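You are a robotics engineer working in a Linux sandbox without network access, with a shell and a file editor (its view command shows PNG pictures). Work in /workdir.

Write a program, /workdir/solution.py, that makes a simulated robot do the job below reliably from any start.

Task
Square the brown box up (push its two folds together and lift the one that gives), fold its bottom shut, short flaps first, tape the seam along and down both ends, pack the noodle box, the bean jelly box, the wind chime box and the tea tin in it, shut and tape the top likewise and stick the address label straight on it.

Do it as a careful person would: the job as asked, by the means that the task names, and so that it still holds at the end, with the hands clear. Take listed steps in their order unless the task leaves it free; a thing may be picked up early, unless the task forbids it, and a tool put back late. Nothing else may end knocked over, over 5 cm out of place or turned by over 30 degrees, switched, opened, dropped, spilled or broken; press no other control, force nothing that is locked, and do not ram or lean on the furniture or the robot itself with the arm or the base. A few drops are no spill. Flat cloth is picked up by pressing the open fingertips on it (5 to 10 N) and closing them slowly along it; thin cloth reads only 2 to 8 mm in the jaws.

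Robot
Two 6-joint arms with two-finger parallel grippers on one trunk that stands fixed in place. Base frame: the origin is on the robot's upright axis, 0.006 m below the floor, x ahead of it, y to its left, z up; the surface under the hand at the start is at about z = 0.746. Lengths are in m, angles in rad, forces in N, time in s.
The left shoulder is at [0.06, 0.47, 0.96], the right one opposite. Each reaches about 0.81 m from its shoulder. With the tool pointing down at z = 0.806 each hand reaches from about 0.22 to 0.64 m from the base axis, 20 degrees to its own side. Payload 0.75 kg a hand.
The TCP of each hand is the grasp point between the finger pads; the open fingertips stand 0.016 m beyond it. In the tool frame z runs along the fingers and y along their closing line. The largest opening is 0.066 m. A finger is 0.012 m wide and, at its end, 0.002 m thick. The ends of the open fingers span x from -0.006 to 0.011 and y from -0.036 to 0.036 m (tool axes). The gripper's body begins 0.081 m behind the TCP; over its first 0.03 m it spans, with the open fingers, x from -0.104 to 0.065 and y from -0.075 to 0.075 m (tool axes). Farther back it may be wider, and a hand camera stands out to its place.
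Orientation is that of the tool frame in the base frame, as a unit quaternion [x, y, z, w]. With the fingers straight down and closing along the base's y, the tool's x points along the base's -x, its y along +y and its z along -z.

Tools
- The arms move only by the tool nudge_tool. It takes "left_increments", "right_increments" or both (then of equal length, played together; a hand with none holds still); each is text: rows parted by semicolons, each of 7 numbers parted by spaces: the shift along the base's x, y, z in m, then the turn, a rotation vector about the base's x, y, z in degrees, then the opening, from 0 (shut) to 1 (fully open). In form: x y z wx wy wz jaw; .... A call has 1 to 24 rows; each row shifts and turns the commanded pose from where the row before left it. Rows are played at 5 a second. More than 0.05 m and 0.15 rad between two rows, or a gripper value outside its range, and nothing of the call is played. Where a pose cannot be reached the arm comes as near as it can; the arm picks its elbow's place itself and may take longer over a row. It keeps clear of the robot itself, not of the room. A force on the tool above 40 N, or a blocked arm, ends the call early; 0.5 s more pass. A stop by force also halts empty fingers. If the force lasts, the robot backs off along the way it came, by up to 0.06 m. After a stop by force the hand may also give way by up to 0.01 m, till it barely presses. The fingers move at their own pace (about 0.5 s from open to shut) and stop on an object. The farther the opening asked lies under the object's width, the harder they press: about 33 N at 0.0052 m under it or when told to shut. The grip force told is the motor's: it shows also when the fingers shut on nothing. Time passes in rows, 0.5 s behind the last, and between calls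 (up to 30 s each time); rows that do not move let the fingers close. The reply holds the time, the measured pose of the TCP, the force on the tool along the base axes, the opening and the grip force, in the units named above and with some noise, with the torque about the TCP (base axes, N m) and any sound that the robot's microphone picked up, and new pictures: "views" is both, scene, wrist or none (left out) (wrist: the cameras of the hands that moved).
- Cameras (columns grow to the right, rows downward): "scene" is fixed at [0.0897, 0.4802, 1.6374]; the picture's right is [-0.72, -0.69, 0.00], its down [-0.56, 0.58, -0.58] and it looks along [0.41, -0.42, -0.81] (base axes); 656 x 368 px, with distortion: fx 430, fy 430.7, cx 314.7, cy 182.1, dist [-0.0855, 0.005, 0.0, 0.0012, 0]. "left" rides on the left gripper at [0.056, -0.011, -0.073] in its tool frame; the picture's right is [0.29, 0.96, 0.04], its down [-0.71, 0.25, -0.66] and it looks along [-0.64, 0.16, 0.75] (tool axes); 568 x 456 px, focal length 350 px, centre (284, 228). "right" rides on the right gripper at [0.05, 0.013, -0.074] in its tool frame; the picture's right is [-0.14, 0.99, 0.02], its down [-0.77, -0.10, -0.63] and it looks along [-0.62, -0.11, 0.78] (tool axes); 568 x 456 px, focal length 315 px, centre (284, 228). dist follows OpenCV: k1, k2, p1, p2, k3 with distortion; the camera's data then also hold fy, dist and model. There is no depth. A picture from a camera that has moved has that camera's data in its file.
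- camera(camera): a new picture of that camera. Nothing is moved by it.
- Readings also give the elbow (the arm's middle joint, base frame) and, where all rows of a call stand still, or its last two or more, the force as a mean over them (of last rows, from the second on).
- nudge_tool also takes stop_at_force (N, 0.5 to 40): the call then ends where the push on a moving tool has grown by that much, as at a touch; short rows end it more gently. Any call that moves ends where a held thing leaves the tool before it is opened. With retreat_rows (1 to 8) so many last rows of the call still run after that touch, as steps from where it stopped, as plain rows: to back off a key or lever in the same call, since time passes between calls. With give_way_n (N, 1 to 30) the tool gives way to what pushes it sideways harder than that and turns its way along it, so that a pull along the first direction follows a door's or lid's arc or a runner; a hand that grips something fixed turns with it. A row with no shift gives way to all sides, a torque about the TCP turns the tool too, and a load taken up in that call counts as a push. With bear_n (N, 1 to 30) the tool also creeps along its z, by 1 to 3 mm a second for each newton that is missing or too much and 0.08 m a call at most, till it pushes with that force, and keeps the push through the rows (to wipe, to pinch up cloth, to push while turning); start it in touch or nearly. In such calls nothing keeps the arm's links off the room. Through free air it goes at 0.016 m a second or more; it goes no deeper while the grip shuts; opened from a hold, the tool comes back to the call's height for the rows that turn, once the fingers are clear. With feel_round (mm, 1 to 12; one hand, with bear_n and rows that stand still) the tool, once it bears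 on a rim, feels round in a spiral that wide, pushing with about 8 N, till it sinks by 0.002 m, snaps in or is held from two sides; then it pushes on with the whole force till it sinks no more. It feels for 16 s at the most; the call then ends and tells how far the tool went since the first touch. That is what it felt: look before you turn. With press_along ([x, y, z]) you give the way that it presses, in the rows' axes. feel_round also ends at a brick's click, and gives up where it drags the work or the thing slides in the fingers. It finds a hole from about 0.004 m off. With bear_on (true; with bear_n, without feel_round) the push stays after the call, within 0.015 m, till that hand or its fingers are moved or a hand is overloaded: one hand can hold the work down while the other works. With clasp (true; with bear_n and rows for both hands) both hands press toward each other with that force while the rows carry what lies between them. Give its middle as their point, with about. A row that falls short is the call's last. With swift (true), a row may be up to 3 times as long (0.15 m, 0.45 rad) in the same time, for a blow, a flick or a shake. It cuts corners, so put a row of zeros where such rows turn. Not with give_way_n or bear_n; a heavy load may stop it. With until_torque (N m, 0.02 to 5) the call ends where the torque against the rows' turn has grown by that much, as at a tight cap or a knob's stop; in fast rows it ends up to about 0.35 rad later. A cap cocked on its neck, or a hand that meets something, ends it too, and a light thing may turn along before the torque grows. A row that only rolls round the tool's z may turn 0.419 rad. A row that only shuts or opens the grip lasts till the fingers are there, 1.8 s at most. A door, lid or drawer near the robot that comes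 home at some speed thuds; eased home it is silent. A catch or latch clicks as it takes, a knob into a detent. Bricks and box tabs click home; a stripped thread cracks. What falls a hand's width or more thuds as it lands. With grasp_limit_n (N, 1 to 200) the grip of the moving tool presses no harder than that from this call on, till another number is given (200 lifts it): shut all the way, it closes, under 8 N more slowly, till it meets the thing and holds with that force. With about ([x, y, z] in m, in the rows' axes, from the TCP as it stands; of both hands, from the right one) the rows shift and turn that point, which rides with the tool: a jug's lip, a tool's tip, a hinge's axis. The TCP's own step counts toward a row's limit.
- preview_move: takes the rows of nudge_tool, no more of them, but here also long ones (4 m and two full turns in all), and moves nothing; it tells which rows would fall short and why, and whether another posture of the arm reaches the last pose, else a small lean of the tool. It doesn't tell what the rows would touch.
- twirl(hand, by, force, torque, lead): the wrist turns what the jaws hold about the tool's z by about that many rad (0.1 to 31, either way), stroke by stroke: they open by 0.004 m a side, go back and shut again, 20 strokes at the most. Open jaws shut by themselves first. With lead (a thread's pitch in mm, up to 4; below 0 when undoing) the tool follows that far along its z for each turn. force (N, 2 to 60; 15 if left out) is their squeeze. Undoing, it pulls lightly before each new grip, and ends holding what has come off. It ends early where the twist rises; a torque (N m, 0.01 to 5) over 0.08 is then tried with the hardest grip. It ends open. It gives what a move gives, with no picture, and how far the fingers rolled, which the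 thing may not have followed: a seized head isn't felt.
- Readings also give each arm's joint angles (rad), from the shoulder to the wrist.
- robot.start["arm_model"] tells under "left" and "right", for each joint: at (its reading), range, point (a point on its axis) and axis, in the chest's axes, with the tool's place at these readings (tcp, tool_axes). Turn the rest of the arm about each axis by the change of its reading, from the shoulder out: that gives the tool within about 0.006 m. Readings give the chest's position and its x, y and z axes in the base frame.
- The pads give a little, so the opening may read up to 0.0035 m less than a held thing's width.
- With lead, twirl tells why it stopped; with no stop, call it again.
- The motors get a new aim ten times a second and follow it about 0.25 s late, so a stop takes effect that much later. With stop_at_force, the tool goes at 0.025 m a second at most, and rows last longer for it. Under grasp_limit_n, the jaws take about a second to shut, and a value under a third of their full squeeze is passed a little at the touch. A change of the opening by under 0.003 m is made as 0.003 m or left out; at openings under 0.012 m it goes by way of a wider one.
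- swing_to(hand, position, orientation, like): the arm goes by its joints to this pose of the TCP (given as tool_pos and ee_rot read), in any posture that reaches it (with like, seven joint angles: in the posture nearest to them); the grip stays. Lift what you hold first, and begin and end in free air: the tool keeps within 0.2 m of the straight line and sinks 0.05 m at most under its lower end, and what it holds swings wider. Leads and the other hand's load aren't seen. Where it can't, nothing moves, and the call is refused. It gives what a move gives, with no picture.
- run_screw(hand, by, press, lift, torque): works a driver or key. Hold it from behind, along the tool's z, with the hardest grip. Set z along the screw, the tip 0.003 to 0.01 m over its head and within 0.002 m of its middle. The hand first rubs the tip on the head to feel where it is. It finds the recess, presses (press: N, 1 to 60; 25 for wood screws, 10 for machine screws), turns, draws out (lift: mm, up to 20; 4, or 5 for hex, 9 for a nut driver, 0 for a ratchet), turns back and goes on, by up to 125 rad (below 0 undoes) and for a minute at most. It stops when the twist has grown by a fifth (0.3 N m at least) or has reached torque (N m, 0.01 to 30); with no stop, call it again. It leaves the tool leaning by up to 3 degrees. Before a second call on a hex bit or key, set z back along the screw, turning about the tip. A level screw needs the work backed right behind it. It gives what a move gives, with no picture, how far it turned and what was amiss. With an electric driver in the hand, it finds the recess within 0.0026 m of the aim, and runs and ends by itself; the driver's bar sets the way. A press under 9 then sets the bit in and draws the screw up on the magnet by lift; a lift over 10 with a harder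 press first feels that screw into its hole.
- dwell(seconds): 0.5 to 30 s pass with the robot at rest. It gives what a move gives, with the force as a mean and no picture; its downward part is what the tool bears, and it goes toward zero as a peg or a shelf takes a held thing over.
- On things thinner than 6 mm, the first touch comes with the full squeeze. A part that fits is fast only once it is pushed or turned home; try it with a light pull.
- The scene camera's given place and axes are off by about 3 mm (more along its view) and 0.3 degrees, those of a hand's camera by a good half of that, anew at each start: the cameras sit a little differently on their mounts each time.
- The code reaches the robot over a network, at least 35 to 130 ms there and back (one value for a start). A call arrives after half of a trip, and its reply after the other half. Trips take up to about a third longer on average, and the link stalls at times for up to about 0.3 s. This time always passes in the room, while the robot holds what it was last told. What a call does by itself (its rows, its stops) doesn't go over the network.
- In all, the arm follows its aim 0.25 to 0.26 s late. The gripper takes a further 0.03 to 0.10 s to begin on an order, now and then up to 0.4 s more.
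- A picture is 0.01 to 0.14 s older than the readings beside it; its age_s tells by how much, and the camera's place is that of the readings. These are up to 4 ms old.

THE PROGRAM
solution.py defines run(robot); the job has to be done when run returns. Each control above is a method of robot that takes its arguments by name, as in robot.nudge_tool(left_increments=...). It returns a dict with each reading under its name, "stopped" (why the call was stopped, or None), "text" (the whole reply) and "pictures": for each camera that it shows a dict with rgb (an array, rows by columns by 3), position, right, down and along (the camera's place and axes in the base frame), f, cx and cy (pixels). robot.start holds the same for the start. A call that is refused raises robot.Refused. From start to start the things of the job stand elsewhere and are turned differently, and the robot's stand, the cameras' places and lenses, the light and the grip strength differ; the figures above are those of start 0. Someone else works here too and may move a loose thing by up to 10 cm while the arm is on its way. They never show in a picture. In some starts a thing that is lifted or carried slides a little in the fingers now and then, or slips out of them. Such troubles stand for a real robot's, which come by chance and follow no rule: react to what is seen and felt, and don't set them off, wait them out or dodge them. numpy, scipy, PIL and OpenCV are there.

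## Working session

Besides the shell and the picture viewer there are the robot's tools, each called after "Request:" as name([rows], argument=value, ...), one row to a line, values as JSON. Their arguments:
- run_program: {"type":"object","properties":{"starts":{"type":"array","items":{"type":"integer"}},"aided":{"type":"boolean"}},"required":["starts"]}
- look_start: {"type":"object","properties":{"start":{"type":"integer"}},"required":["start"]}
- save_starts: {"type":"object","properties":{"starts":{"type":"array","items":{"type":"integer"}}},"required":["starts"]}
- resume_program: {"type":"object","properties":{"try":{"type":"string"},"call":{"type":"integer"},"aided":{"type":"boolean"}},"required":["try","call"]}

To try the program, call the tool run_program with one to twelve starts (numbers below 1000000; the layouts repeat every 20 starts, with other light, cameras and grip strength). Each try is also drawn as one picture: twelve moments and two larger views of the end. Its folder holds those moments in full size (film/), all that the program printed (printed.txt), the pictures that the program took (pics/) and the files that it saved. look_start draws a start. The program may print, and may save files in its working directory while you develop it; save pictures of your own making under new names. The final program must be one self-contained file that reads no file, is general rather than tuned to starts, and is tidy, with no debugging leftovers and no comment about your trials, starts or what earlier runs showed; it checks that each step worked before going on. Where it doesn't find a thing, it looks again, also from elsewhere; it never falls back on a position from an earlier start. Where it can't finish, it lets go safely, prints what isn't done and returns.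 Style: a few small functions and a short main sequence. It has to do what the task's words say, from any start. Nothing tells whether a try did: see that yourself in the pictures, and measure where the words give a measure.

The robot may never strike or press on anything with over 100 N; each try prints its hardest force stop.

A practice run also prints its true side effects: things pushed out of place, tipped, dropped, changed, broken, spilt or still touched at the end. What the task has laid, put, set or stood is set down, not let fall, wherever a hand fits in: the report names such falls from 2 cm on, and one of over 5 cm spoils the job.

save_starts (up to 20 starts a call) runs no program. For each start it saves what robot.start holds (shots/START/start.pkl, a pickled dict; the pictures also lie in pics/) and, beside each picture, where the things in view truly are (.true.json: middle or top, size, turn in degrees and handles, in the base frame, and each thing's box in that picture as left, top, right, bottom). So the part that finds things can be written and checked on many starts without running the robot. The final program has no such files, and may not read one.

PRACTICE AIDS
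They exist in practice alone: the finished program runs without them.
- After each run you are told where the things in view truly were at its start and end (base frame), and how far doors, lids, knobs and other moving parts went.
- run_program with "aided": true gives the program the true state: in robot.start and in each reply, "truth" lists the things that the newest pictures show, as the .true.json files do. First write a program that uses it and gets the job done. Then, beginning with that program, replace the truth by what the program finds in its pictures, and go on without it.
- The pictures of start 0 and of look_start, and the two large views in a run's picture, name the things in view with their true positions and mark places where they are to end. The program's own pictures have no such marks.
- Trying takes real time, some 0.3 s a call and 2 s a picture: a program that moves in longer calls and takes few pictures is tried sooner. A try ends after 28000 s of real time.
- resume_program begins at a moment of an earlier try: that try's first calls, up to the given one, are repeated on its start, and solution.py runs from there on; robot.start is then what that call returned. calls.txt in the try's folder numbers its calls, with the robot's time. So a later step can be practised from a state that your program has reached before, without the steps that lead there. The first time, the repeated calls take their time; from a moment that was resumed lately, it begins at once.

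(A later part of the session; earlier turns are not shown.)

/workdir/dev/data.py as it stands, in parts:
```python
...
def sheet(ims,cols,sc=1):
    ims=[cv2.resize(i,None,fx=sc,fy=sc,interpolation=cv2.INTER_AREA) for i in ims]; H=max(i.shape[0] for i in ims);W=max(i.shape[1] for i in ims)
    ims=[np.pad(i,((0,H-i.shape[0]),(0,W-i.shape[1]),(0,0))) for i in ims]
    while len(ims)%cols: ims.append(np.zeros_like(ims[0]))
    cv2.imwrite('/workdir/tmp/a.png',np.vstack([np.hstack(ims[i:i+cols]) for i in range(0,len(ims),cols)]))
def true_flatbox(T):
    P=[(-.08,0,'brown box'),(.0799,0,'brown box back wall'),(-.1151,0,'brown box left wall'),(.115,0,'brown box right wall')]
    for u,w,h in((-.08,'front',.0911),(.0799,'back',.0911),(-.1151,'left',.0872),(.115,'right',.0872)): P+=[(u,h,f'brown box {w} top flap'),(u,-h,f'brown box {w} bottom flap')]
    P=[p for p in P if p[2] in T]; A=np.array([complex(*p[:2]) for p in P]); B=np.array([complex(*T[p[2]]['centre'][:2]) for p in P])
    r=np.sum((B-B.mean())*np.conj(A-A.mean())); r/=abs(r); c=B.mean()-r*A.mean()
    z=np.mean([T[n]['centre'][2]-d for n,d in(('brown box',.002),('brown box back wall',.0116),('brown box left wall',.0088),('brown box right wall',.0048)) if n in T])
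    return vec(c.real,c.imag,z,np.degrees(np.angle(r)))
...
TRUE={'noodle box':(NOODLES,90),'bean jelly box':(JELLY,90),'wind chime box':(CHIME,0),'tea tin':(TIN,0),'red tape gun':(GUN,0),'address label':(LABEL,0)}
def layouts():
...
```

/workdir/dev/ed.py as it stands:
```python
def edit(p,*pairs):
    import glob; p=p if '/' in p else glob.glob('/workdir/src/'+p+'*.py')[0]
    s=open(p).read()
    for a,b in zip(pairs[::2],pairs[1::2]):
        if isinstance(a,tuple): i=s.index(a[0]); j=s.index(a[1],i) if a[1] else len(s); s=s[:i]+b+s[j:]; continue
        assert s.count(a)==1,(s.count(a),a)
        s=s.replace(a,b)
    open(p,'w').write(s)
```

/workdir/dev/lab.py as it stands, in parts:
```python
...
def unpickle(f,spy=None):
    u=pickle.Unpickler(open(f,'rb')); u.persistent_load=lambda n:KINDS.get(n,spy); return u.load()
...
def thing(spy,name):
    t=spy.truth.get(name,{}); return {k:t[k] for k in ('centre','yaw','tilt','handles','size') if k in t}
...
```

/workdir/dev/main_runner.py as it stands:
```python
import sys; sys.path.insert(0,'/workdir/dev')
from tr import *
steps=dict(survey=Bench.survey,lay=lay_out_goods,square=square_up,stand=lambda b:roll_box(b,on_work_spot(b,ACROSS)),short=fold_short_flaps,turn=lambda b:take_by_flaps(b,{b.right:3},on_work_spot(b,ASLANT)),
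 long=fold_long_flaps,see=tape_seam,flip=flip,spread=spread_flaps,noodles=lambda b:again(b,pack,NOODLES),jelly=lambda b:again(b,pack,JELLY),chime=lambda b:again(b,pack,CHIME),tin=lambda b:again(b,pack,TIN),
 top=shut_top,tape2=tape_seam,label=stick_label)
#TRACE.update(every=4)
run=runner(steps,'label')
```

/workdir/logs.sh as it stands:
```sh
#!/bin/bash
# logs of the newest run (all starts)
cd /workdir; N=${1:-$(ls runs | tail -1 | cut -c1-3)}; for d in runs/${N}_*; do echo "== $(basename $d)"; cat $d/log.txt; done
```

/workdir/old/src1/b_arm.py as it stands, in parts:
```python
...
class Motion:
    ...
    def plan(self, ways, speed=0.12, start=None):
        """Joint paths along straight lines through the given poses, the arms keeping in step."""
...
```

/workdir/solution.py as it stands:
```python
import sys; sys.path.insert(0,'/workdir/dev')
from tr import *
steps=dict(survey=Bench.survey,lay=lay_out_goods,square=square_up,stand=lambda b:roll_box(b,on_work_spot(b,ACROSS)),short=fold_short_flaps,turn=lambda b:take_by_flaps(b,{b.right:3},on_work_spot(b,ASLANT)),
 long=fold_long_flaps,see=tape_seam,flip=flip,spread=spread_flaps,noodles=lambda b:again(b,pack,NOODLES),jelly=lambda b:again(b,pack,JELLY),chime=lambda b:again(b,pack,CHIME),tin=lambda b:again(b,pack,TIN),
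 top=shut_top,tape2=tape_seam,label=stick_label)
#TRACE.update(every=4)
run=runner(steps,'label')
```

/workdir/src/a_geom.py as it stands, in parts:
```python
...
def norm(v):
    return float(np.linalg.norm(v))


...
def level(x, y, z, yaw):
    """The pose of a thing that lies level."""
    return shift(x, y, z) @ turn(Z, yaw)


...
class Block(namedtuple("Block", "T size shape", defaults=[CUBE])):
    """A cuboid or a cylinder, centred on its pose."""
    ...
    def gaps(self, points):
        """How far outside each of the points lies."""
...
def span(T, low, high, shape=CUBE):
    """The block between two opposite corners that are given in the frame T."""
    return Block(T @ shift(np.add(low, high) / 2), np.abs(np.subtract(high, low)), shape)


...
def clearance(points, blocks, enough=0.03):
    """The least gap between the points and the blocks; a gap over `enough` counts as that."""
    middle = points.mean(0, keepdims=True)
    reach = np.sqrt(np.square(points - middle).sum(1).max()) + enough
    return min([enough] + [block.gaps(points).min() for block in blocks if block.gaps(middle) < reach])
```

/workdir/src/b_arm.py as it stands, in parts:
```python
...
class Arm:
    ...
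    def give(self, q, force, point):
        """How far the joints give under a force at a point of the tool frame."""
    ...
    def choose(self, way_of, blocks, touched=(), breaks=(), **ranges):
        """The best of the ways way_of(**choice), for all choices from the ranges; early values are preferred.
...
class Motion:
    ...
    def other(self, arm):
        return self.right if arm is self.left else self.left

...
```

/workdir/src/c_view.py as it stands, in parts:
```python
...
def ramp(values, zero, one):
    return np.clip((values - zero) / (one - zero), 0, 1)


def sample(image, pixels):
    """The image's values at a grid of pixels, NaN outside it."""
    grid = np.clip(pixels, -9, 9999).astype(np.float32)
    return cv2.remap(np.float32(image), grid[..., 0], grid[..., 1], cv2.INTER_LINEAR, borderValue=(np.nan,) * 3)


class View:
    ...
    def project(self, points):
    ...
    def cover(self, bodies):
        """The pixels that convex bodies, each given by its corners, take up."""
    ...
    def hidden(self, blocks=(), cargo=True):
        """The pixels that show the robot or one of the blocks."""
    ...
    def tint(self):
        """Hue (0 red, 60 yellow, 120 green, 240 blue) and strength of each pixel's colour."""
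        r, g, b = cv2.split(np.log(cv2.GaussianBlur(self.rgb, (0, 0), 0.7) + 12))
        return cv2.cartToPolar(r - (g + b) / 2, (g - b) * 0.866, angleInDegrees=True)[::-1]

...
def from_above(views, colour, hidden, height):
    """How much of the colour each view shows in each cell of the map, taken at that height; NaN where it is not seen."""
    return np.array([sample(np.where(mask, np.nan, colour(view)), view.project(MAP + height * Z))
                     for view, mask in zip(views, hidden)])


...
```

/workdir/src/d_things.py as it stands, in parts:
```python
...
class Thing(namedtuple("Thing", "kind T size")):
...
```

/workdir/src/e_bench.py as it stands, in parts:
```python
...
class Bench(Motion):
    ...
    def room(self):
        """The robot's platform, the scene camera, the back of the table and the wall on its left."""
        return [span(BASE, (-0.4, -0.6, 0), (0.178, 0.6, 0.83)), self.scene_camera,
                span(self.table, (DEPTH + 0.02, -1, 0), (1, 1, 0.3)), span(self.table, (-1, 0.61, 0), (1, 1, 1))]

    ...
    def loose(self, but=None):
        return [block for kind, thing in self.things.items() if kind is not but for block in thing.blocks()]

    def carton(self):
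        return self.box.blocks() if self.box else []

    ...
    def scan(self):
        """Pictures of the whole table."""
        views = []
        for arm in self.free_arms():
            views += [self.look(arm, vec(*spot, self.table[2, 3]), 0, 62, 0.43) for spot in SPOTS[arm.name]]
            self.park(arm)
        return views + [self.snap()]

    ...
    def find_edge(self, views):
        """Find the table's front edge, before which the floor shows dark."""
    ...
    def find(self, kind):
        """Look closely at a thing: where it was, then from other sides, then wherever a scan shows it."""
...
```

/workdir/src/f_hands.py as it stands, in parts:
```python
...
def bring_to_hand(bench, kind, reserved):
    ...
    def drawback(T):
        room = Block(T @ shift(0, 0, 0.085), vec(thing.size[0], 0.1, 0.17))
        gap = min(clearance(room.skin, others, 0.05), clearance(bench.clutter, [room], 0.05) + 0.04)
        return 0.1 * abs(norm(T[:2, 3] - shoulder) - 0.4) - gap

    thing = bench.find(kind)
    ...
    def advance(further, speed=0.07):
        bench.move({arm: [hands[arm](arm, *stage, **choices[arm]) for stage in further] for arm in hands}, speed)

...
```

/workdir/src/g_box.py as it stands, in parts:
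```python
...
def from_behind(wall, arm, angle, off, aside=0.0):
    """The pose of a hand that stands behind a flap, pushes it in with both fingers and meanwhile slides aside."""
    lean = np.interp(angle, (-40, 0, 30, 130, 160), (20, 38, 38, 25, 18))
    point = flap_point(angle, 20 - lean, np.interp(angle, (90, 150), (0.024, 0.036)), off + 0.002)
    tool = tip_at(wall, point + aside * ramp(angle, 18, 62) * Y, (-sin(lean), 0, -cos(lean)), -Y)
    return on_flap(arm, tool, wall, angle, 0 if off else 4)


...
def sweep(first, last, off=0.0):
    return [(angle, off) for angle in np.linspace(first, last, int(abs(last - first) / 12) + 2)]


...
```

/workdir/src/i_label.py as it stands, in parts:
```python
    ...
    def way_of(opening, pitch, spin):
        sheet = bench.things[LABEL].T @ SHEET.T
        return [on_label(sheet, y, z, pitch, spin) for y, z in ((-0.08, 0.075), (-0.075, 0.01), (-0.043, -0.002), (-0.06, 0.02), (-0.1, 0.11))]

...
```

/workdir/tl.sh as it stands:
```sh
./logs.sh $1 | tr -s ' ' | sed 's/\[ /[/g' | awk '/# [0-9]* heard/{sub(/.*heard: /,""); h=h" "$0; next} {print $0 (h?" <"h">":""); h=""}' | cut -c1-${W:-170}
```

```bash
cd /workdir && cat > dev/topview.py <<'E'
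"""top views with clutter from scan.pkl files"""
import sys; sys.path.insert(0,'/workdir/dev')
from data import *
ims=[]
for f in sys.argv[1:]:
    views,b,T=unpickle(f); b.find_edge(views)
    for n,(k,dy) in TRUE.items(): b.things[k]=Thing(k,level(*T[n]['centre'][:2],b.table[2,3],T[n]['yaw']+dy),vec(*T[n]['size'])[[1,0,2] if dy else [0,1,2]] if len(k.size) else vec())
    M=np.array([sample(np.where(v.hidden()[...,None],np.nan,v.rgb),v.project(MAP+b.table[2,3]*Z)) for v in views])
    im=np.nan_to_num(np.nanmedian(M,0))[...,::-1].astype(np.uint8)
    if hasattr(b,'find_clutter'):
        b.find_clutter(views); I=((b.clutter[:,:2]-MAP[0,0,:2])/MAP_CELL).round().astype(int); im[I[:,1],I[:,0]]=im[I[:,1],I[:,0]]*.7+(0,0,76)
    ims.append(np.ascontiguousarray(im.transpose(1,0,2)[::-1,::-1]))
sheet(ims,2,1.9)
E
python3 - <<'E'
import sys; sys.path.insert(0,'dev')
from ed import edit
edit('e','''                self.find(kind)
        bare =''','''                self.find(kind)
        self.find_clutter(views)

    def find_clutter(self, views):
        bare =''')
E
python3 -W ignore dev/topview.py runs/109_start*/scan.pkl
```

```text
(no output)
```

View /workdir/tmp/a.png

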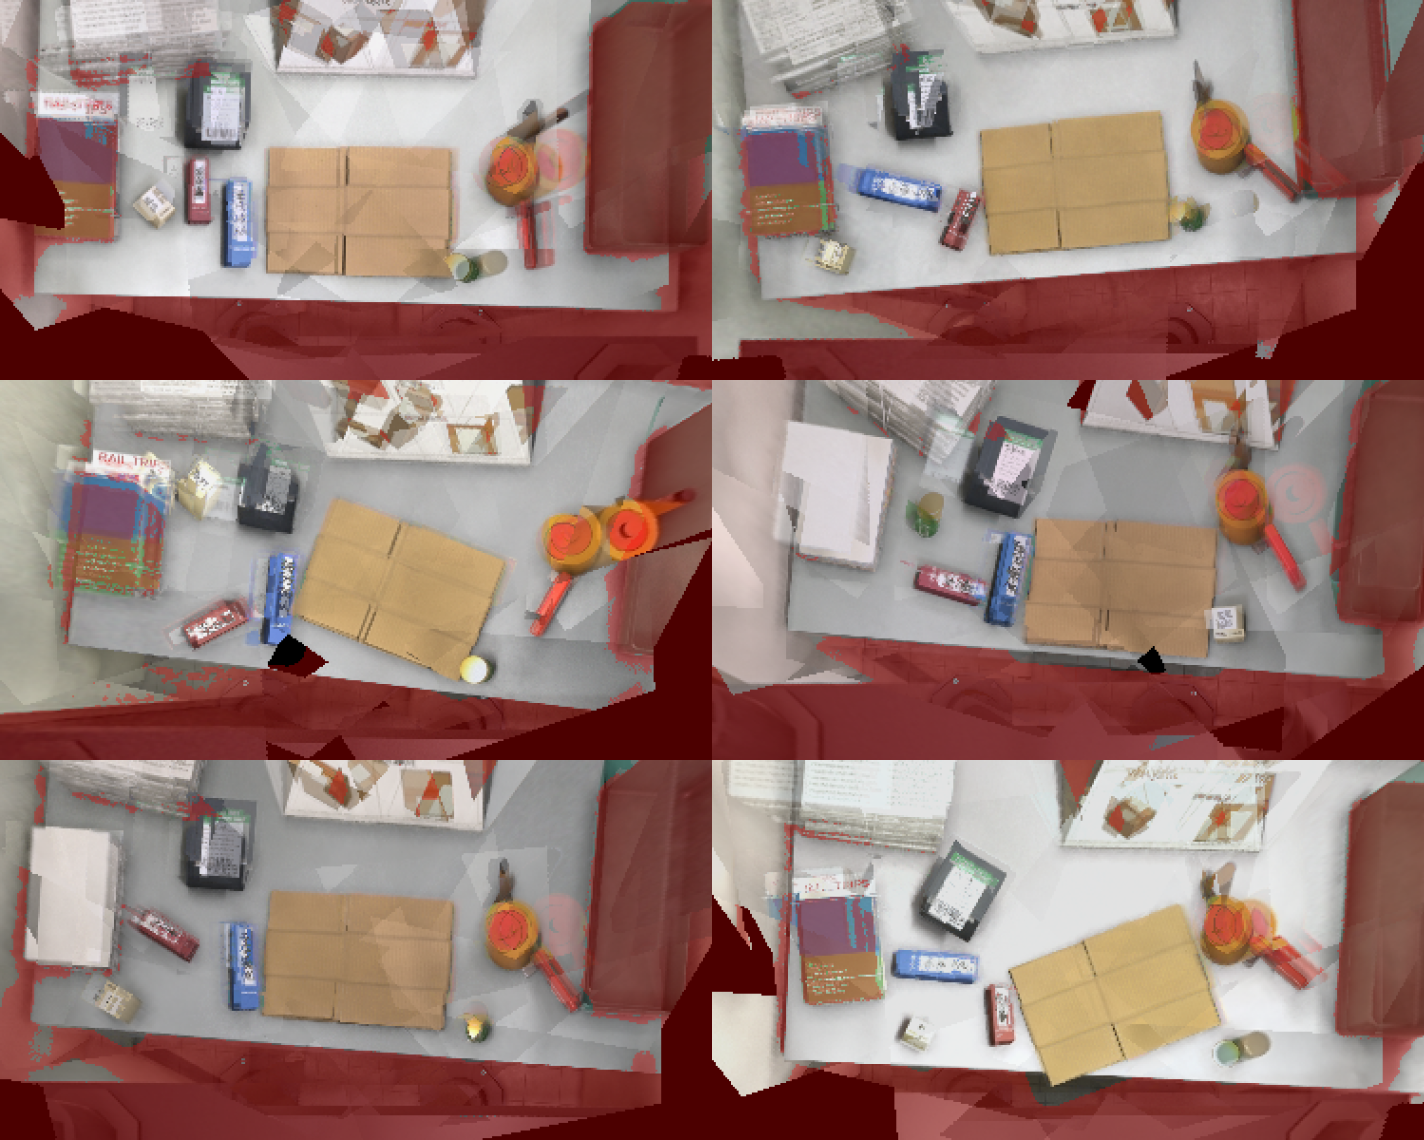

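```bash
cd /workdir && python3 - <<'E'
import sys; sys.path.insert(0,'dev')
from data import *
for s,T in layouts():
    p=true_flatbox(T)
    if s==0: print([n for n in T if 'brown' not in n])
    print(s,p.round(2)[[0,1,3]],[(n[:6],np.round(t['centre'][:2],2).tolist(),round(t['yaw']),np.round(t['size'],2).tolist()) for n,t in T.items() if 'magaz' in n or 'news' in n])
E
ls runs/*/survey.pkl | wc -l; ls runs/*/scan.pkl
```

```text
['noodle box', 'bean jelly box', 'wind chime box', 'tea tin', 'address label', 'label feeder']
0 [  0.45  -0.01 -91.99] []
1 [  0.5   -0.02 -85.59] [('magazi', [0.53, 0.56], -86, [0.16, 0.25, 0.04])]
2 [   0.46   -0.09 -110.73] [('magazi', [0.58, 0.48], -97, [0.17, 0.26, 0.04])]
3 [  0.46  -0.11 -94.41] [('magazi', [0.62, 0.46], -100, [0.16, 0.25, 0.04])]
4 [  0.47  -0.   -93.96] []
5 [  0.4   -0.1  -69.95] [('magazi', [0.51, 0.47], -85, [0.16, 0.25, 0.03])]
6 [  0.39  -0.11 -68.43] []
7 [  0.4   -0.08 -92.35] []
8 [  0.45  -0.05 -98.06] []
9 [   0.45   -0.01 -102.82] []
10 [  0.43  -0.08 -84.17] [('magazi', [0.59, 0.5], -95, [0.16, 0.25, 0.04])]
11 [  0.44  -0.02 -96.63] []
12 [  0.46  -0.11 -77.34] []
13 [  0.46  -0.05 -97.43] [('magazi', [0.51, 0.55], -90, [0.15, 0.25, 0.03])]
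14 [  0.49  -0.03 -86.79] []
15 [  0.4    0.02 -89.85] []
16 [   0.47   -0.1  -100.4 ] []
17 [  0.4    0.05 -82.22] [('magazi', [0.61, 0.47], -89, [0.15, 0.26, 0.03])]
18 [  0.49  -0.04 -90.94] [('magazi', [0.6, 0.53], -98, [0.15, 0.26, 0.03])]
19 [  0.42  -0.02 -84.37] []
8
runs/055_start9/scan.pkl
runs/065_start19/scan.pkl
runs/109_start0/scan.pkl
runs/109_start1/scan.pkl
runs/109_start2/scan.pkl
runs/109_start3/scan.pkl
runs/109_start4/scan.pkl
runs/109_start5/scan.pkl
```

```bash
cd /workdir && python3 - <<'E'
import sys; sys.path.insert(0,'dev')
from ed import edit
edit('e',('    def find_clutter',None),'''    def find_clutter(self, views):
        """Note where the table is not seen to be bare: evenly grey, all the way from its front edge."""
        def bare(view):
            shade = cv2.GaussianBlur(np.log(view.lightness + 0.05), (0, 0), 1.2)
            even = (cv2.morphologyEx(shade, cv2.MORPH_GRADIENT, np.ones((5, 5))) < 0.05) & (view.tint[1] < 0.14)
            patches = cv2.connectedComponents(cv2.erode(np.uint8(even), np.ones((5, 5))))[1]
            front = view.cover([span(self.table, (0.02, y, 0), (0.04, y + 0.1, 0)).corners for y in np.arange(-0.5, 0.4, 0.1)])
            return np.where(front.any(), np.isin(patches, patches[front > 0]) & (patches > 0), np.nan)

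        seen = from_above(views, bare, [view.hidden(self.loose() + self.carton()) for view in views], self.table[2, 3])
        cells = MAP[np.nansum(seen - 0.3, 0) <= 0] + self.table[2, 3] * Z
        self.clutter = cells[np.min([block.gaps(cells) for block in self.loose() + self.carton()], axis=0) > 0.03]


''')
E
python3 -W ignore dev/topview.py runs/*/scan.pkl; python3 -c "
import cv2; a=cv2.imread('/workdir/tmp/a.png'); cv2.imwrite('/workdir/tmp/a.png',cv2.resize(a,None,fx=.75,fy=.75,interpolation=cv2.INTER_AREA))"
```

```text
(no output)
```

View /workdir/tmp/a.png

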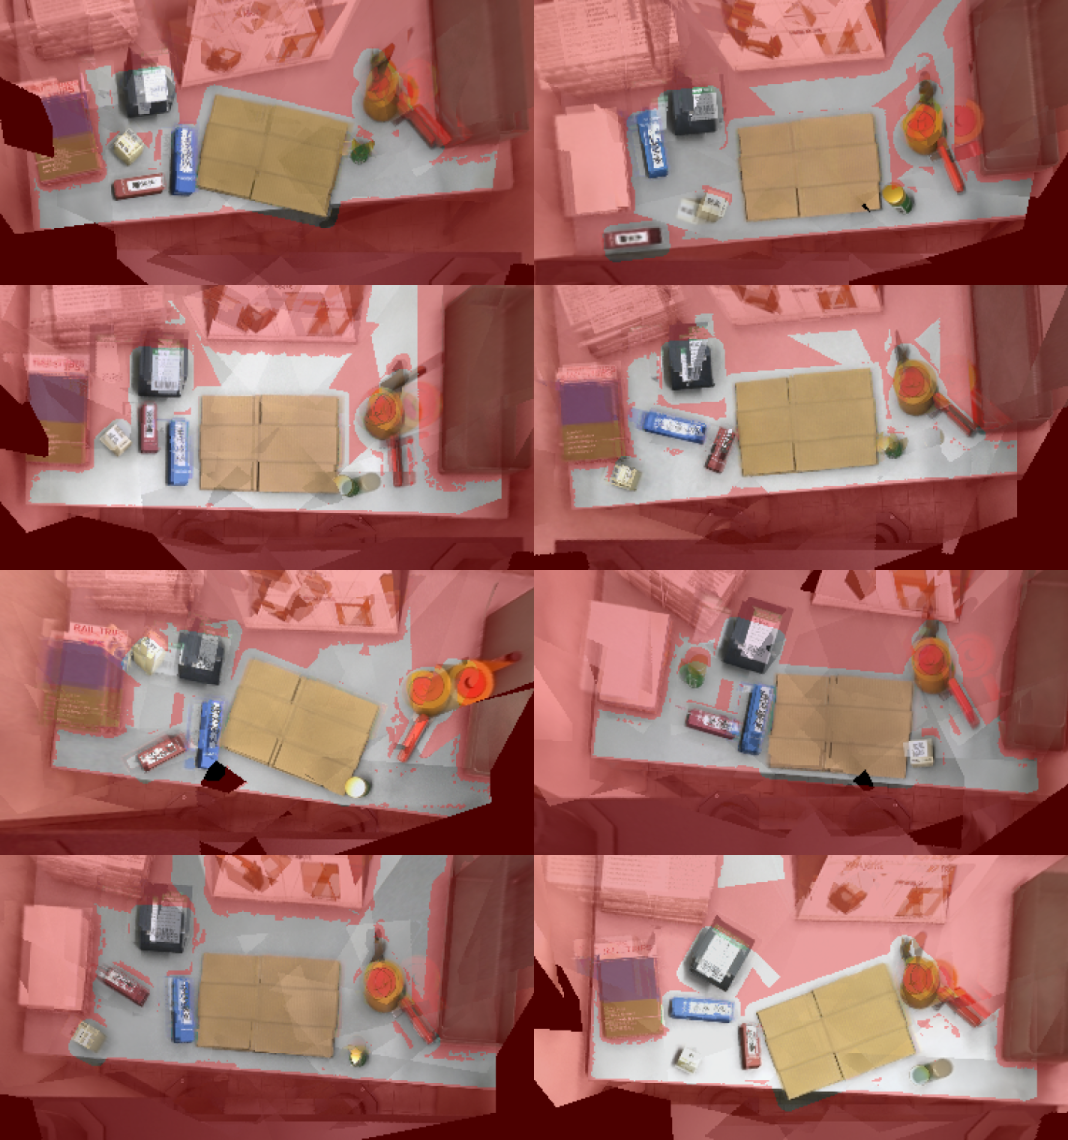

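```bash
cd /workdir && python3 - <<'E'
import sys; sys.path.insert(0,'dev')
from ed import edit
edit('e',('    def find_clutter',None),'''    def find_clutter(self, views):
        """Note where the table is not seen to be bare: evenly grey, all the way from its front edge or from the box."""
        def bare(view):
            shade = cv2.GaussianBlur(np.log(view.lightness + 0.05), (0, 0), 1.2)
            even = (cv2.morphologyEx(shade, cv2.MORPH_GRADIENT, np.ones((5, 5))) < 0.05) & (view.tint[1] < 0.14)
            patches = cv2.connectedComponents(cv2.erode(np.uint8(even), np.ones((5, 5))))[1]
            start = view.cover([block.corners for block in surely_table]) > 0
            return np.where(start.any(), np.isin(patches, patches[start]) & (patches > 0), np.nan)

        known, cells = self.loose() + self.carton(), MAP + self.table[2, 3] * Z
        surely_table = [span(self.table, (0.02, y, 0), (0.04, y + 0.1, 0)) for y in np.arange(-0.5, 0.4, 0.1)]
        surely_table.append(Block(self.box.T, vec(0.3, 0, 0.35)))
        seen = from_above(views, bare, [view.hidden(known) for view in views], self.table[2, 3])
        gaps = np.min([block.gaps(np.vstack(cells)) for block in known], axis=0).reshape(seen[0].shape)
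        covered = np.uint8((np.nansum(seen - 0.3, 0) <= 0) & (gaps > 0.025))
        self.clutter = cells[cv2.morphologyEx(covered, cv2.MORPH_OPEN, np.ones((13, 13))) > 0][::3]


''')
edit('f','''        gap = min(clearance(room.skin, others, 0.05), clearance(bench.clutter, [room], 0.05) + 0.04)
        return 0.1 * abs(norm(T[:2, 3] - shoulder) - 0.4) - gap
''','''        covered = np.sum(Block(T, thing.size).gaps(bench.clutter) < 0)
        return 0.1 * abs(norm(T[:2, 3] - shoulder) - 0.4) + 0.002 * covered - clearance(room.skin, others, 0.05)
''')
E
python3 -W ignore dev/topview.py runs/*/scan.pkl; python3 -c "
import cv2; a=cv2.imread('/workdir/tmp/a.png'); cv2.imwrite('/workdir/tmp/a.png',cv2.resize(a,None,fx=.55,fy=.55,interpolation=cv2.INTER_AREA))"
sed -e "s/^#TRACE.*/TRACE.update(every=1)/; s/runner(steps,'label')/runner(steps,'long')/" dev/main_runner.py > solution.py
```

```text
(no output)
```

View /workdir/tmp/a.png

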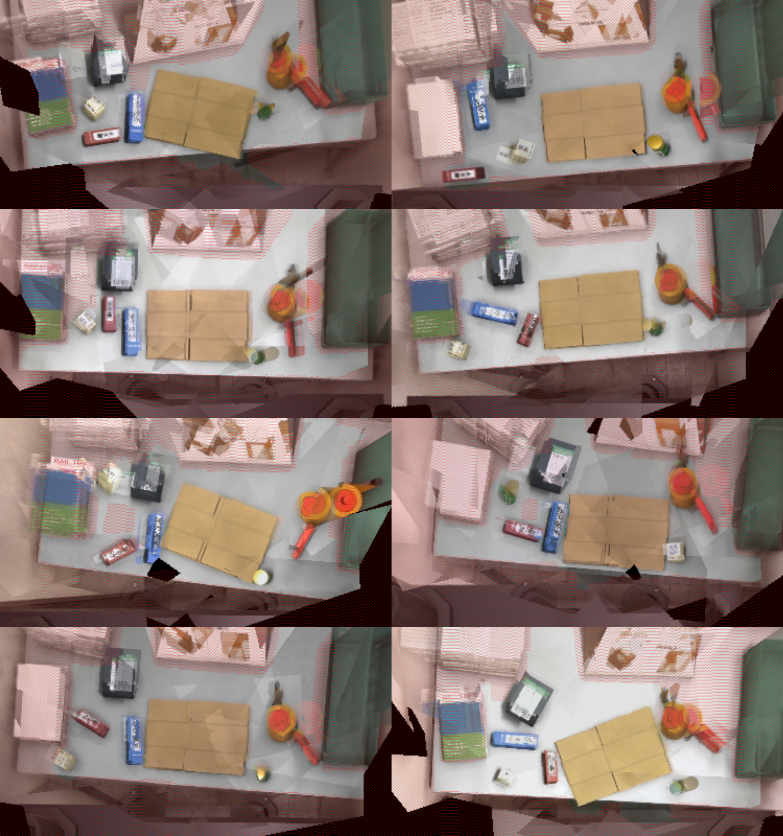

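Request:
resume_program(try="109_start0", call=174, aided=true)

```text
start 0: the program ran to its end; ended at 381 s after 35 calls; force stops 0; side effects: gift box back bottom is still touched; gift box front bottom is still touched; picture: runs/110_start0/film.png
truly, at the start (base frame, m): brown box middle [0.45, 0.071, 0.748], turned -92.0 degrees; noodle box middle [0.419, 0.25, 0.762], turned -91.0 degrees; brown box inside top [0.405, 0.073, 0.83], turned -92.0 degrees; bean jelly box middle [0.487, 0.33, 0.761], turned -90.0 degrees; wind chime box middle [0.454, 0.414, 0.773], turned -49.0 degrees; tea tin middle [0.324, -0.237, 0.781], turned -74.0 degrees; address label middle [0.608, 0.296, 0.821], turned -92.0 degrees; brown box back bottom flap middle [0.353, -0.086, 0.757], turned to 0.0 degrees (shut 90.0, open 0.0); brown box back wall middle [0.444, -0.089, 0.757], turned to 178.0 degrees (shut 90.0, open 0.0); brown box front bottom flap middle [0.358, 0.074, 0.748], turned to 0.0 degrees (shut 90.0, open 0.0); brown box left bottom flap middle [0.364, 0.109, 0.755], turned to 0.0 degrees (shut 90.0, open 0.0); brown box left wall middle [0.451, 0.106, 0.755], turned to 2.0 degrees (shut 90.0, open 0.0); brown box back top flap middle [0.535, -0.092, 0.757], turned to 0.0 degrees (shut 90.0, open 0.0); brown box front top flap middle [0.541, 0.068, 0.748], turned to 0.0 degrees (shut 90.0, open 0.0); brown box left top flap middle [0.538, 0.103, 0.755], turned to 0.0 degrees (shut 90.0, open 0.0); label feeder middle [0.634, 0.295, 0.784], turned -92.0 degrees
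truly, at the end (base frame, m): brown box middle [0.429, -0.163, 0.879], turned -13.0 degrees; noodle box middle [0.412, 0.27, 0.762], turned -91.0 degrees; brown box inside top [0.447, -0.084, 0.924], turned -13.0 degrees; bean jelly box middle [0.487, 0.33, 0.761], turned -90.0 degrees; wind chime box middle [0.454, 0.414, 0.773], turned -49.0 degrees; tea tin middle [0.323, -0.242, 0.781], turned -72.0 degrees; address label middle [0.608, 0.296, 0.821], turned -92.0 degrees; brown box back bottom flap middle [0.457, -0.01, 0.97], turned to 11.2 degrees (shut 90.0, open 0.0); brown box front bottom flap middle [0.437, -0.124, 0.93], turned to 90.3 degrees (shut 90.0, open 0.0); brown box right bottom flap middle [0.518, -0.102, 0.927], turned to 90.0 degrees (shut 90.0, open 0.0); brown box left bottom flap middle [0.37, -0.064, 0.925], turned to 90.0 degrees (shut 90.0, open 0.0); brown box back wall middle [0.46, -0.003, 0.879], turned to 87.8 degrees (shut 90.0, open 0.0); brown box left wall middle [0.331, -0.056, 0.878], turned to 92.2 degrees (shut 90.0, open 0.0); brown box back top flap middle [0.461, -0.004, 0.788], turned to 1.0 degrees (shut 90.0, open 0.0); brown box left top flap middle [0.332, -0.057, 0.79], turned to 0.0 degrees (shut 90.0, open 0.0); red tape gun middle [0.476, -0.341, 0.775], turned 4.0 degrees
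truly, parts that move: brown box back bottom flap turns from 90 (shut) to 0 (open) degrees: 0 at the start, 0 to 14.3 on the way, 11.2 at the end; brown box back wall turns from 90 (shut) to 0 (open) degrees: 178 at the start, 47.1 to 178 on the way, 87.8 at the end; brown box front bottom flap turns from 90 (shut) to 0 (open) degrees: 0 at the start, -0.5 to 90.3 on the way, 90.3 at the end; brown box left bottom flap turns from 90 (shut) to 0 (open) degrees: 0 at the start, 0 to 148.5 on the way, 90 at the end; brown box left wall turns from 90 (shut) to 0 (open) degrees: 2 at the start, 2 to 132.9 on the way, 92.2 at the end; brown box back top flap turns from 90 (shut) to 0 (open) degrees: 0 at the start, -2.1 to 1 on the way, 1 at the end; brown box front top flap turns from 90 (shut) to 0 (open) degrees: 0 at the start, 0 to 2 on the way, 0.8 at the end; brown box left top flap turns from 90 (shut) to 0 (open) degrees: 0 at the start, 0 to 0 on the way, 0 at the end
```

```bash
cd /workdir && W=200 ./tl.sh 110; ls runs/110_start0/pics | head -30
```

```text
== 110_start0
 1/10 #179 c=88 b[90 2 90 1] t[-0 0 0 1] [0.435 -0.032 0.878] -37 [0. 0. 1.] l[3 3 -7][4 0 -4] r[0 1 -1][-10 -12 -4]
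 2/10 #182 c=88 b[90 7 90 10] t[-0 0 0 1] [0.436 -0.03 0.879] -37 [0. 0.02 1. ] l[7 9 -4][-4 5 1] r[-1 1 -1][-1 -1 7]
 3/10 #185 c=88 b[90 12 90 18] t[-0 0 0 1] [0.438 -0.03 0.879] -37 [0. 0.01 1. ] l[14 14 -4][4 8 2] r[0 0 -1][-11 -15 -2]
 4/10 #188 c=88 b[90 13 90 34] t[-0 0 0 2] [0.435 -0.038 0.878] -35 [-0. 0. 1.] l[14 14 -1][8 5 5] r[0 -1 -2][-16 -14 -3]
 5/10 #191 c=90 b[90 14 90 48] t[-0 -1 0 2] [0.435 -0.048 0.878] -33 [-0. -0. 1.] l[14 12 5][9 3 9] r[0 0 0][-15 -14 -2]
 6/10 #194 c=91 b[90 10 90 61] t[-0 -2 0 2] [0.435 -0.063 0.878] -29 [-0. -0. 1.] l[12 11 4][2 8 6] r[0 0 1][-15 -12 -3]
 7/10 #197 c=91 b[90 4 90 66] t[-0 0 0 1] [0.441 -0.079 0.878] -18 [-0. 0. 1.] l[5 6 0][-2 7 3] r[1 -1 4][-13 -11 1]
 8/10 #200 c=92 b[90 3 90 74] t[-0 1 0 1] [0.446 -0.084 0.878] -15 [-0. 0. 1.] l[5 5 2][-9 16 -2] r[2 0 4][-14 -11 0]
 9/10 #203 c=92 b[90 3 90 82] t[-0 0 0 2] [0.446 -0.085 0.878] -14 [-0. 0. 1.] l[6 5 5][14 -13 3] r[2 1 5][-12 -12 0]
 10/10 #206 c=92 b[90 11 90 90] t[-0 1 0 1] [0.445 -0.084 0.879] -13 [0.01 0. 1. ] l[12 1 32][8 -6 21] r[-1 3 6][-13 -10 1]
 1/1 #209 c=92 b[90 11 90 90] t[-0 1 0 1] [0.444 -0.083 0.879] -13 [0.01 0. 1. ] l[11 -2 46][12 -8 29]
 > hold [0.007 0.006 0.021]
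FAIL Trouble('the flaps do not lie level') fold_long_flaps:243>hold_seam:248>hold_down:261
216_scene.json
216_scene.png
219_scene.json
219_scene.png
222_scene.json
222_scene.png
225_scene.json
225_scene.png
228_scene.json
228_scene.png
231_scene.json
231_scene.png
234_scene.json
234_scene.png
237_scene.json
237_scene.png
240_scene.json
240_scene.png
243_scene.json
243_scene.png
246_scene.json
246_scene.png
```

```bash
cd /workdir && python3 -c "
import cv2,numpy as np
ims=[cv2.resize(cv2.imread(f'runs/110_start0/pics/{n}_scene.png')[60:250,230:450],None,fx=2.2,fy=2.2,interpolation=cv2.INTER_CUBIC) for n in (216,219,222,225,231,237)]
cv2.imwrite('tmp/a.png',np.vstack([np.hstack(ims[:3]),np.hstack(ims[3:])]))"; awk '{printf "%s ",$1; for(i=3;i<=15;i++) if(i!=5) printf "%s ",$i; print ""}' runs/110_start0/readings.txt | head -16
```

```text
175 0.646 0.447 1.3 0.609 0.848 -0.141 -13.1 10.8 -2.7 0.25 0.21 -0.25 
176 0.646 0.449 1.299 0.609 0.846 -0.141 -12.8 10.7 -1.1 0.26 0.19 -0.28 
177 0.724 0.45 1.288 0.459 0.824 -0.054 -2.3 4.3 -7.2 -0.22 -0.24 0.13 
178 0.724 0.45 1.288 0.459 0.824 -0.054 3.7 0.3 -4.5 -0.14 -0.11 0.11 
180 0.698 0.45 1.302 0.585 0.831 -0.106 -0.1 4.0 1.4 0.05 -0.37 0.18 
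181 0.696 0.45 1.302 0.592 0.834 -0.11 -3.8 4.8 0.8 -0.01 -0.43 0.25 
183 0.705 0.454 1.304 0.578 0.813 -0.094 6.0 6.0 3.1 0.21 0.19 -0.12 
184 0.705 0.454 1.304 0.576 0.813 -0.091 4.0 7.5 2.2 0.14 0.09 -0.1 
186 0.724 0.454 1.311 0.571 0.791 -0.079 7.8 4.7 5.3 0.21 0.13 -0.2 
187 0.726 0.454 1.311 0.571 0.791 -0.077 7.5 5.0 4.6 0.23 0.21 -0.25 
189 0.745 0.456 1.312 0.564 0.77 -0.063 6.9 4.8 9.4 0.27 0.21 -0.21 
190 0.745 0.456 1.312 0.564 0.768 -0.063 8.8 3.0 9.4 0.44 0.14 -0.23 
192 0.763 0.469 1.319 0.562 0.754 -0.049 3.1 7.1 6.4 0.25 0.24 -0.21 
193 0.763 0.469 1.319 0.562 0.754 -0.049 2.5 7.8 6.4 0.27 0.21 -0.17 
195 0.801 0.482 1.328 0.503 0.724 -0.003 -1.6 5.0 3.3 -0.02 0.01 0.0 
196 0.801 0.483 1.328 0.501 0.724 -0.002 -2.4 6.9 2.7 -0.07 -0.04 0.06 
```

View /workdir/tmp/a.png

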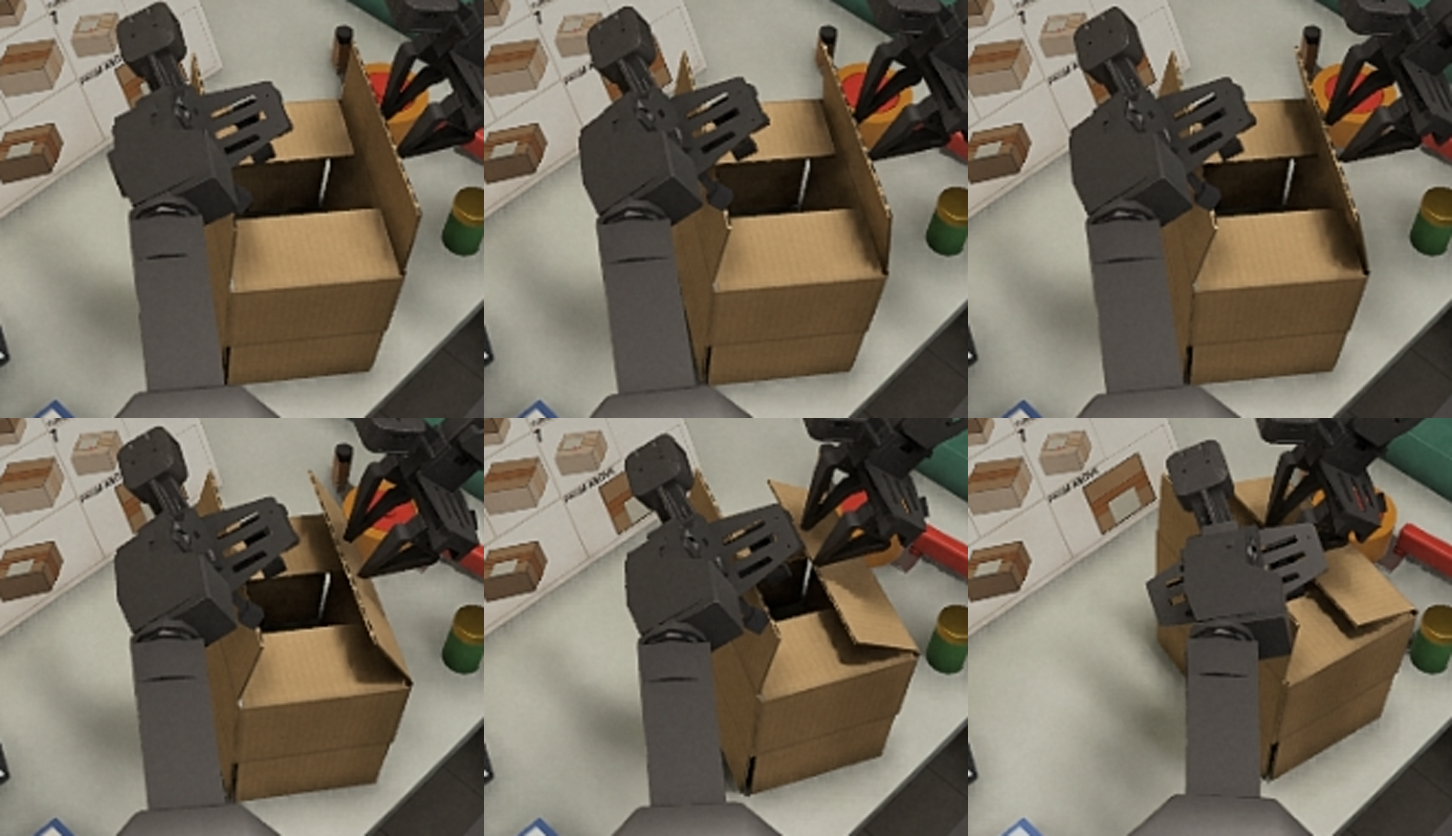

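```bash
cd /workdir && python3 - <<'E'
import sys; sys.path.insert(0,'dev')
from ed import edit
edit('f','''def prepare(bench, hands, stages, **ranges):
    """Bring the hands to the first of some stages; hands[arm](arm, *stage, **choice) is the pose of each at a stage.
''','''Each = namedtuple("Each", "left right")  # a stage that differs between the hands


def prepare(bench, hands, stages, **ranges):
    """Bring the hands to the first of some stages; hands[arm](arm, *stage, **choice) is the pose of each at a stage.
''','''    def best(arm, blocks):
        return arm.choose(lambda opening, **choice: [hands[arm](arm, *stage, **choice) for stage in stages],
                          bench.room() + blocks, [bench.top()], **ranges)
''','''    def way_of(arm, through, opening, **choice):
        return [hands[arm](arm, *getattr(stage, arm.name, stage), **choice) for stage in through]

    def best(arm, blocks):
        return arm.choose(partial(way_of, arm, stages), bench.room() + blocks, [bench.top()], **ranges)
''','''{arm: [hands[arm](arm, *stage, **choices[arm]) for stage in further] for arm in hands}''','''{arm: way_of(arm, further, **choices[arm]) for arm in hands}''',
'''{name: value for name, value in plan.choice.items() if name != "opening"}''','plan.choice')
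edit('g','def from_behind(wall, arm, angle, off, aside=0.0):','def from_behind(wall, arm, angle, off, deeper=0.0, aside=0.0):',
'np.interp(angle, (90, 150), (0.024, 0.036)), off','np.interp(angle, (90, 150), (0.024, 0.036)) + deeper, off','ramp(angle, 18, 62)','ramp(angle, 30, 66)',
'def from_beside(wall, arm, angle, off, lean=33,','def from_beside(wall, arm, angle, off, deeper=0.0, lean=33,','-roll, 0.023, off','-roll, 0.023 + deeper, off',
'''def fold_short_flaps(bench):''','''def by_turns(last):
    """Stages for folding two upright flaps against each other.

    Pushed at the same time, only the weaker one would fold, and the light box slide away. So at first each hand
    in turn waits near its crease, where its flap does not give.
    """
    turns = [(-8, 0.02, -8, 0), (4, 0.02, 8, 0), (8, 0.02, 25, 0), (8, 0.02, 42, 0), (8, 0.02, 38, 0.03), (10, 0, 38, 0.03),
             (26, 0, 38, 0.03), (42, 0, 38, 0.03)]
    return [Each((left, 0, left_deeper), (right, 0, right_deeper)) for left, left_deeper, right, right_deeper in turns] + sweep(44, last)


def fold_short_flaps(bench):''',
'''[(-5, 0.03)] + sweep(-5, overbend), opening=[OPEN])
        advance(sweep(-5, overbend))''','''[(-5, 0.03)] + by_turns(overbend), opening=[OPEN])
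        advance(by_turns(overbend))''',
'''[(0, 0.012)] + sweep(-8, 90), opening=[ASTRIDE])
    advance(sweep(-8, 90))''','''[(0, 0.012)] + by_turns(90), opening=[ASTRIDE])
    advance(by_turns(90))''',
'''[(0, 0.012)] + sweep(-8, 90), opening=[ASTRIDE], lean=(-25, -15, -35), roll=(-10, -20, 0))
    advance(sweep(-8, 90))''','''[(0, 0.012)] + by_turns(90), opening=[ASTRIDE], lean=(-25, -15, -35), roll=(0, -10, 10))
    advance(by_turns(90))''')
E
```

```text
(no output)
```

Request:
resume_program(try="109_start0", call=174, aided=true)

```text
start 0: the program ran to its end; ended at 389 s after 44 calls; force stops 0; side effects: gift box back bottom is still touched; gift box front bottom is still touched; picture: runs/111_start0/film.png
truly, at the start (base frame, m): brown box middle [0.45, 0.071, 0.748], turned -92.0 degrees; noodle box middle [0.419, 0.25, 0.762], turned -91.0 degrees; brown box inside top [0.405, 0.073, 0.83], turned -92.0 degrees; bean jelly box middle [0.487, 0.33, 0.761], turned -90.0 degrees; wind chime box middle [0.454, 0.414, 0.773], turned -49.0 degrees; tea tin middle [0.324, -0.237, 0.781], turned -74.0 degrees; address label middle [0.608, 0.296, 0.821], turned -92.0 degrees; brown box back bottom flap middle [0.353, -0.086, 0.757], turned to 0.0 degrees (shut 90.0, open 0.0); brown box back wall middle [0.444, -0.089, 0.757], turned to 178.0 degrees (shut 90.0, open 0.0); brown box front bottom flap middle [0.358, 0.074, 0.748], turned to 0.0 degrees (shut 90.0, open 0.0); brown box left bottom flap middle [0.364, 0.109, 0.755], turned to 0.0 degrees (shut 90.0, open 0.0); brown box left wall middle [0.451, 0.106, 0.755], turned to 2.0 degrees (shut 90.0, open 0.0); brown box back top flap middle [0.535, -0.092, 0.757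], turned to 0.0 degrees (shut 90.0, open 0.0); brown box front top flap middle [0.541, 0.068, 0.748], turned to 0.0 degrees (shut 90.0, open 0.0); brown box left top flap middle [0.538, 0.103, 0.755], turned to 0.0 degrees (shut 90.0, open 0.0); label feeder middle [0.634, 0.295, 0.784], turned -92.0 degrees
truly, at the end (base frame, m): brown box middle [0.423, -0.169, 0.881], turned -15.0 degrees; noodle box middle [0.412, 0.27, 0.762], turned -91.0 degrees; brown box inside top [0.444, -0.09, 0.925], turned -15.0 degrees; bean jelly box middle [0.487, 0.33, 0.761], turned -90.0 degrees; wind chime box middle [0.454, 0.414, 0.773], turned -49.0 degrees; tea tin middle [0.323, -0.242, 0.781], turned -72.0 degrees; address label middle [0.608, 0.296, 0.821], turned -92.0 degrees; brown box back bottom flap middle [0.456, -0.016, 0.971], turned to 9.4 degrees (shut 90.0, open 0.0); brown box front bottom flap middle [0.433, -0.13, 0.934], turned to 85.9 degrees (shut 90.0, open 0.0); brown box right bottom flap middle [0.514, -0.111, 0.929], turned to 89.8 degrees (shut 90.0, open 0.0); brown box left bottom flap middle [0.368, -0.068, 0.925], turned to 89.7 degrees (shut 90.0, open 0.0); brown box back wall middle [0.46, -0.01, 0.881], turned to 87.7 degrees (shut 90.0, open 0.0); brown box right wall middle [0.554, -0.121, 0.884], turned to 92.3 degrees (shut 90.0, open 0.0); brown box left wall middle [0.329, -0.059, 0.877], turned to 92.3 degrees (shut 90.0, open 0.0); brown box back top flap middle [0.463, -0.011, 0.789], turned to 0.0 degrees (shut 90.0, open 0.0); brown box front top flap middle [0.426, -0.168, 0.789], turned to 2.4 degrees (shut 90.0, open 0.0)
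truly, parts that move: brown box back bottom flap turns from 90 (shut) to 0 (open) degrees: 0 at the start, 0 to 13 on the way, 9.4 at the end; brown box back wall turns from 90 (shut) to 0 (open) degrees: 178 at the start, 87.7 to 178 on the way, 87.7 at the end; brown box front bottom flap turns from 90 (shut) to 0 (open) degrees: 0 at the start, -0.2 to 85.9 on the way, 85.9 at the end; brown box left bottom flap turns from 90 (shut) to 0 (open) degrees: 0 at the start, 0 to 89.8 on the way, 89.7 at the end; brown box left wall turns from 90 (shut) to 0 (open) degrees: 2 at the start, 2 to 92.3 on the way, 92.3 at the end; brown box back top flap turns from 90 (shut) to 0 (open) degrees: 0 at the start, -0.6 to 1.5 on the way, 0 at the end; brown box front top flap turns from 90 (shut) to 0 (open) degrees: 0 at the start, 0 to 5 on the way, 2.4 at the end; brown box left top flap turns from 90 (shut) to 0 (open) degrees: 0 at the start, 0 to 0 on the way, 0 at the end
```

```bash
cd /workdir && W=200 ./tl.sh
```

```text
== 111_start0
 1/13 #179 c=88 b[90 2 90 2] t[-0 0 0 1] [0.434 -0.034 0.878] -37 [-0. -0. 1.] l[3 6 -2][6 0 6] r[0 1 -1][-10 -12 -4]
 2/13 #182 c=88 b[90 6 90 14] t[-0 1 0 1] [0.436 -0.032 0.878] -37 [-0. -0. 1.] l[8 10 -1][0 6 3] r[0 0 0][-11 -13 0]
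 3/13 #185 c=88 b[90 7 90 30] t[-0 1 0 1] [0.436 -0.032 0.878] -37 [-0. -0. 1.] l[10 12 0][-4 11 2] r[1 0 0][-12 -15 -2]
 4/13 #188 c=92 b[90 7 90 44] t[-0 1 0 1] [0.442 -0.036 0.878] -36 [-0. 0. 1.] l[10 12 0][-4 11 2] r[-2 2 0][-15 -12 -1]
 5/13 #191 c=92 b[90 4 90 42] t[-0 -0 0 5] [0.437 -0.041 0.878] -36 [0. 0. 1.] l[6 8 -2][-6 9 1] r[3 2 12][9 8 7]
 6/13 #194 c=92 b[90 4 90 46] t[-0 -0 0 1] [0.438 -0.041 0.881] -36 [-0. 0.04 1. ] l[8 9 -8][3 3 -10] r[2 1 12][6 7 5]
 7/13 #197 c=91 b[90 10 90 47] t[-0 -0 0 3] [0.437 -0.044 0.88 ] -36 [0. 0.03 1. ] l[14 14 -3][9 4 5] r[2 1 10][4 4 3]
 8/13 #200 c=92 b[90 13 90 51] t[-0 -1 0 4] [0.432 -0.051 0.878] -37 [-0. 0. 1.] l[16 15 2][5 9 6] r[1 0 9][3 2 3]
 9/13 #203 c=92 b[90 10 90 58] t[-0 -0 0 2] [0.429 -0.058 0.878] -35 [0. 0. 1.] l[13 12 2][4 6 7] r[0 0 3][-14 -13 -2]
 10/13 #206 c=90 b[90 4 90 66] t[-0 0 0 1] [0.435 -0.077 0.878] -22 [0. 0. 1.] l[6 6 0][3 2 6] r[1 0 4][-13 -11 -1]
 11/13 #209 c=92 b[90 2 90 74] t[-0 2 0 1] [0.446 -0.088 0.878] -16 [-0. 0. 1.] l[3 4 0][-10 15 -1] r[1 1 5][-13 -10 -1]
 12/13 #212 c=92 b[90 3 90 76] t[-0 1 0 2] [0.446 -0.089 0.878] -15 [-0. 0. 1.] l[7 5 4][10 -9 7] r[1 2 6][-13 -10 0]
 13/13 #215 c=92 b[90 9 90 86] t[-0 0 0 2] [0.443 -0.09 0.88 ] -15 [0.02 0. 1. ] l[11 -1 33][11 -10 23] r[-2 5 5][-14 -9 0]
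 1/1 #218 c=92 b[90 9 90 86] t[-0 0 0 2] [0.442 -0.09 0.881] -15 [0.03 0. 1. ] l[10 -4 46][11 -10 29]
 > hold [0.007 0.004 0.021]
FAIL Trouble('the flaps do not lie level') fold_long_flaps:254>hold_seam:259>hold_down:272
```

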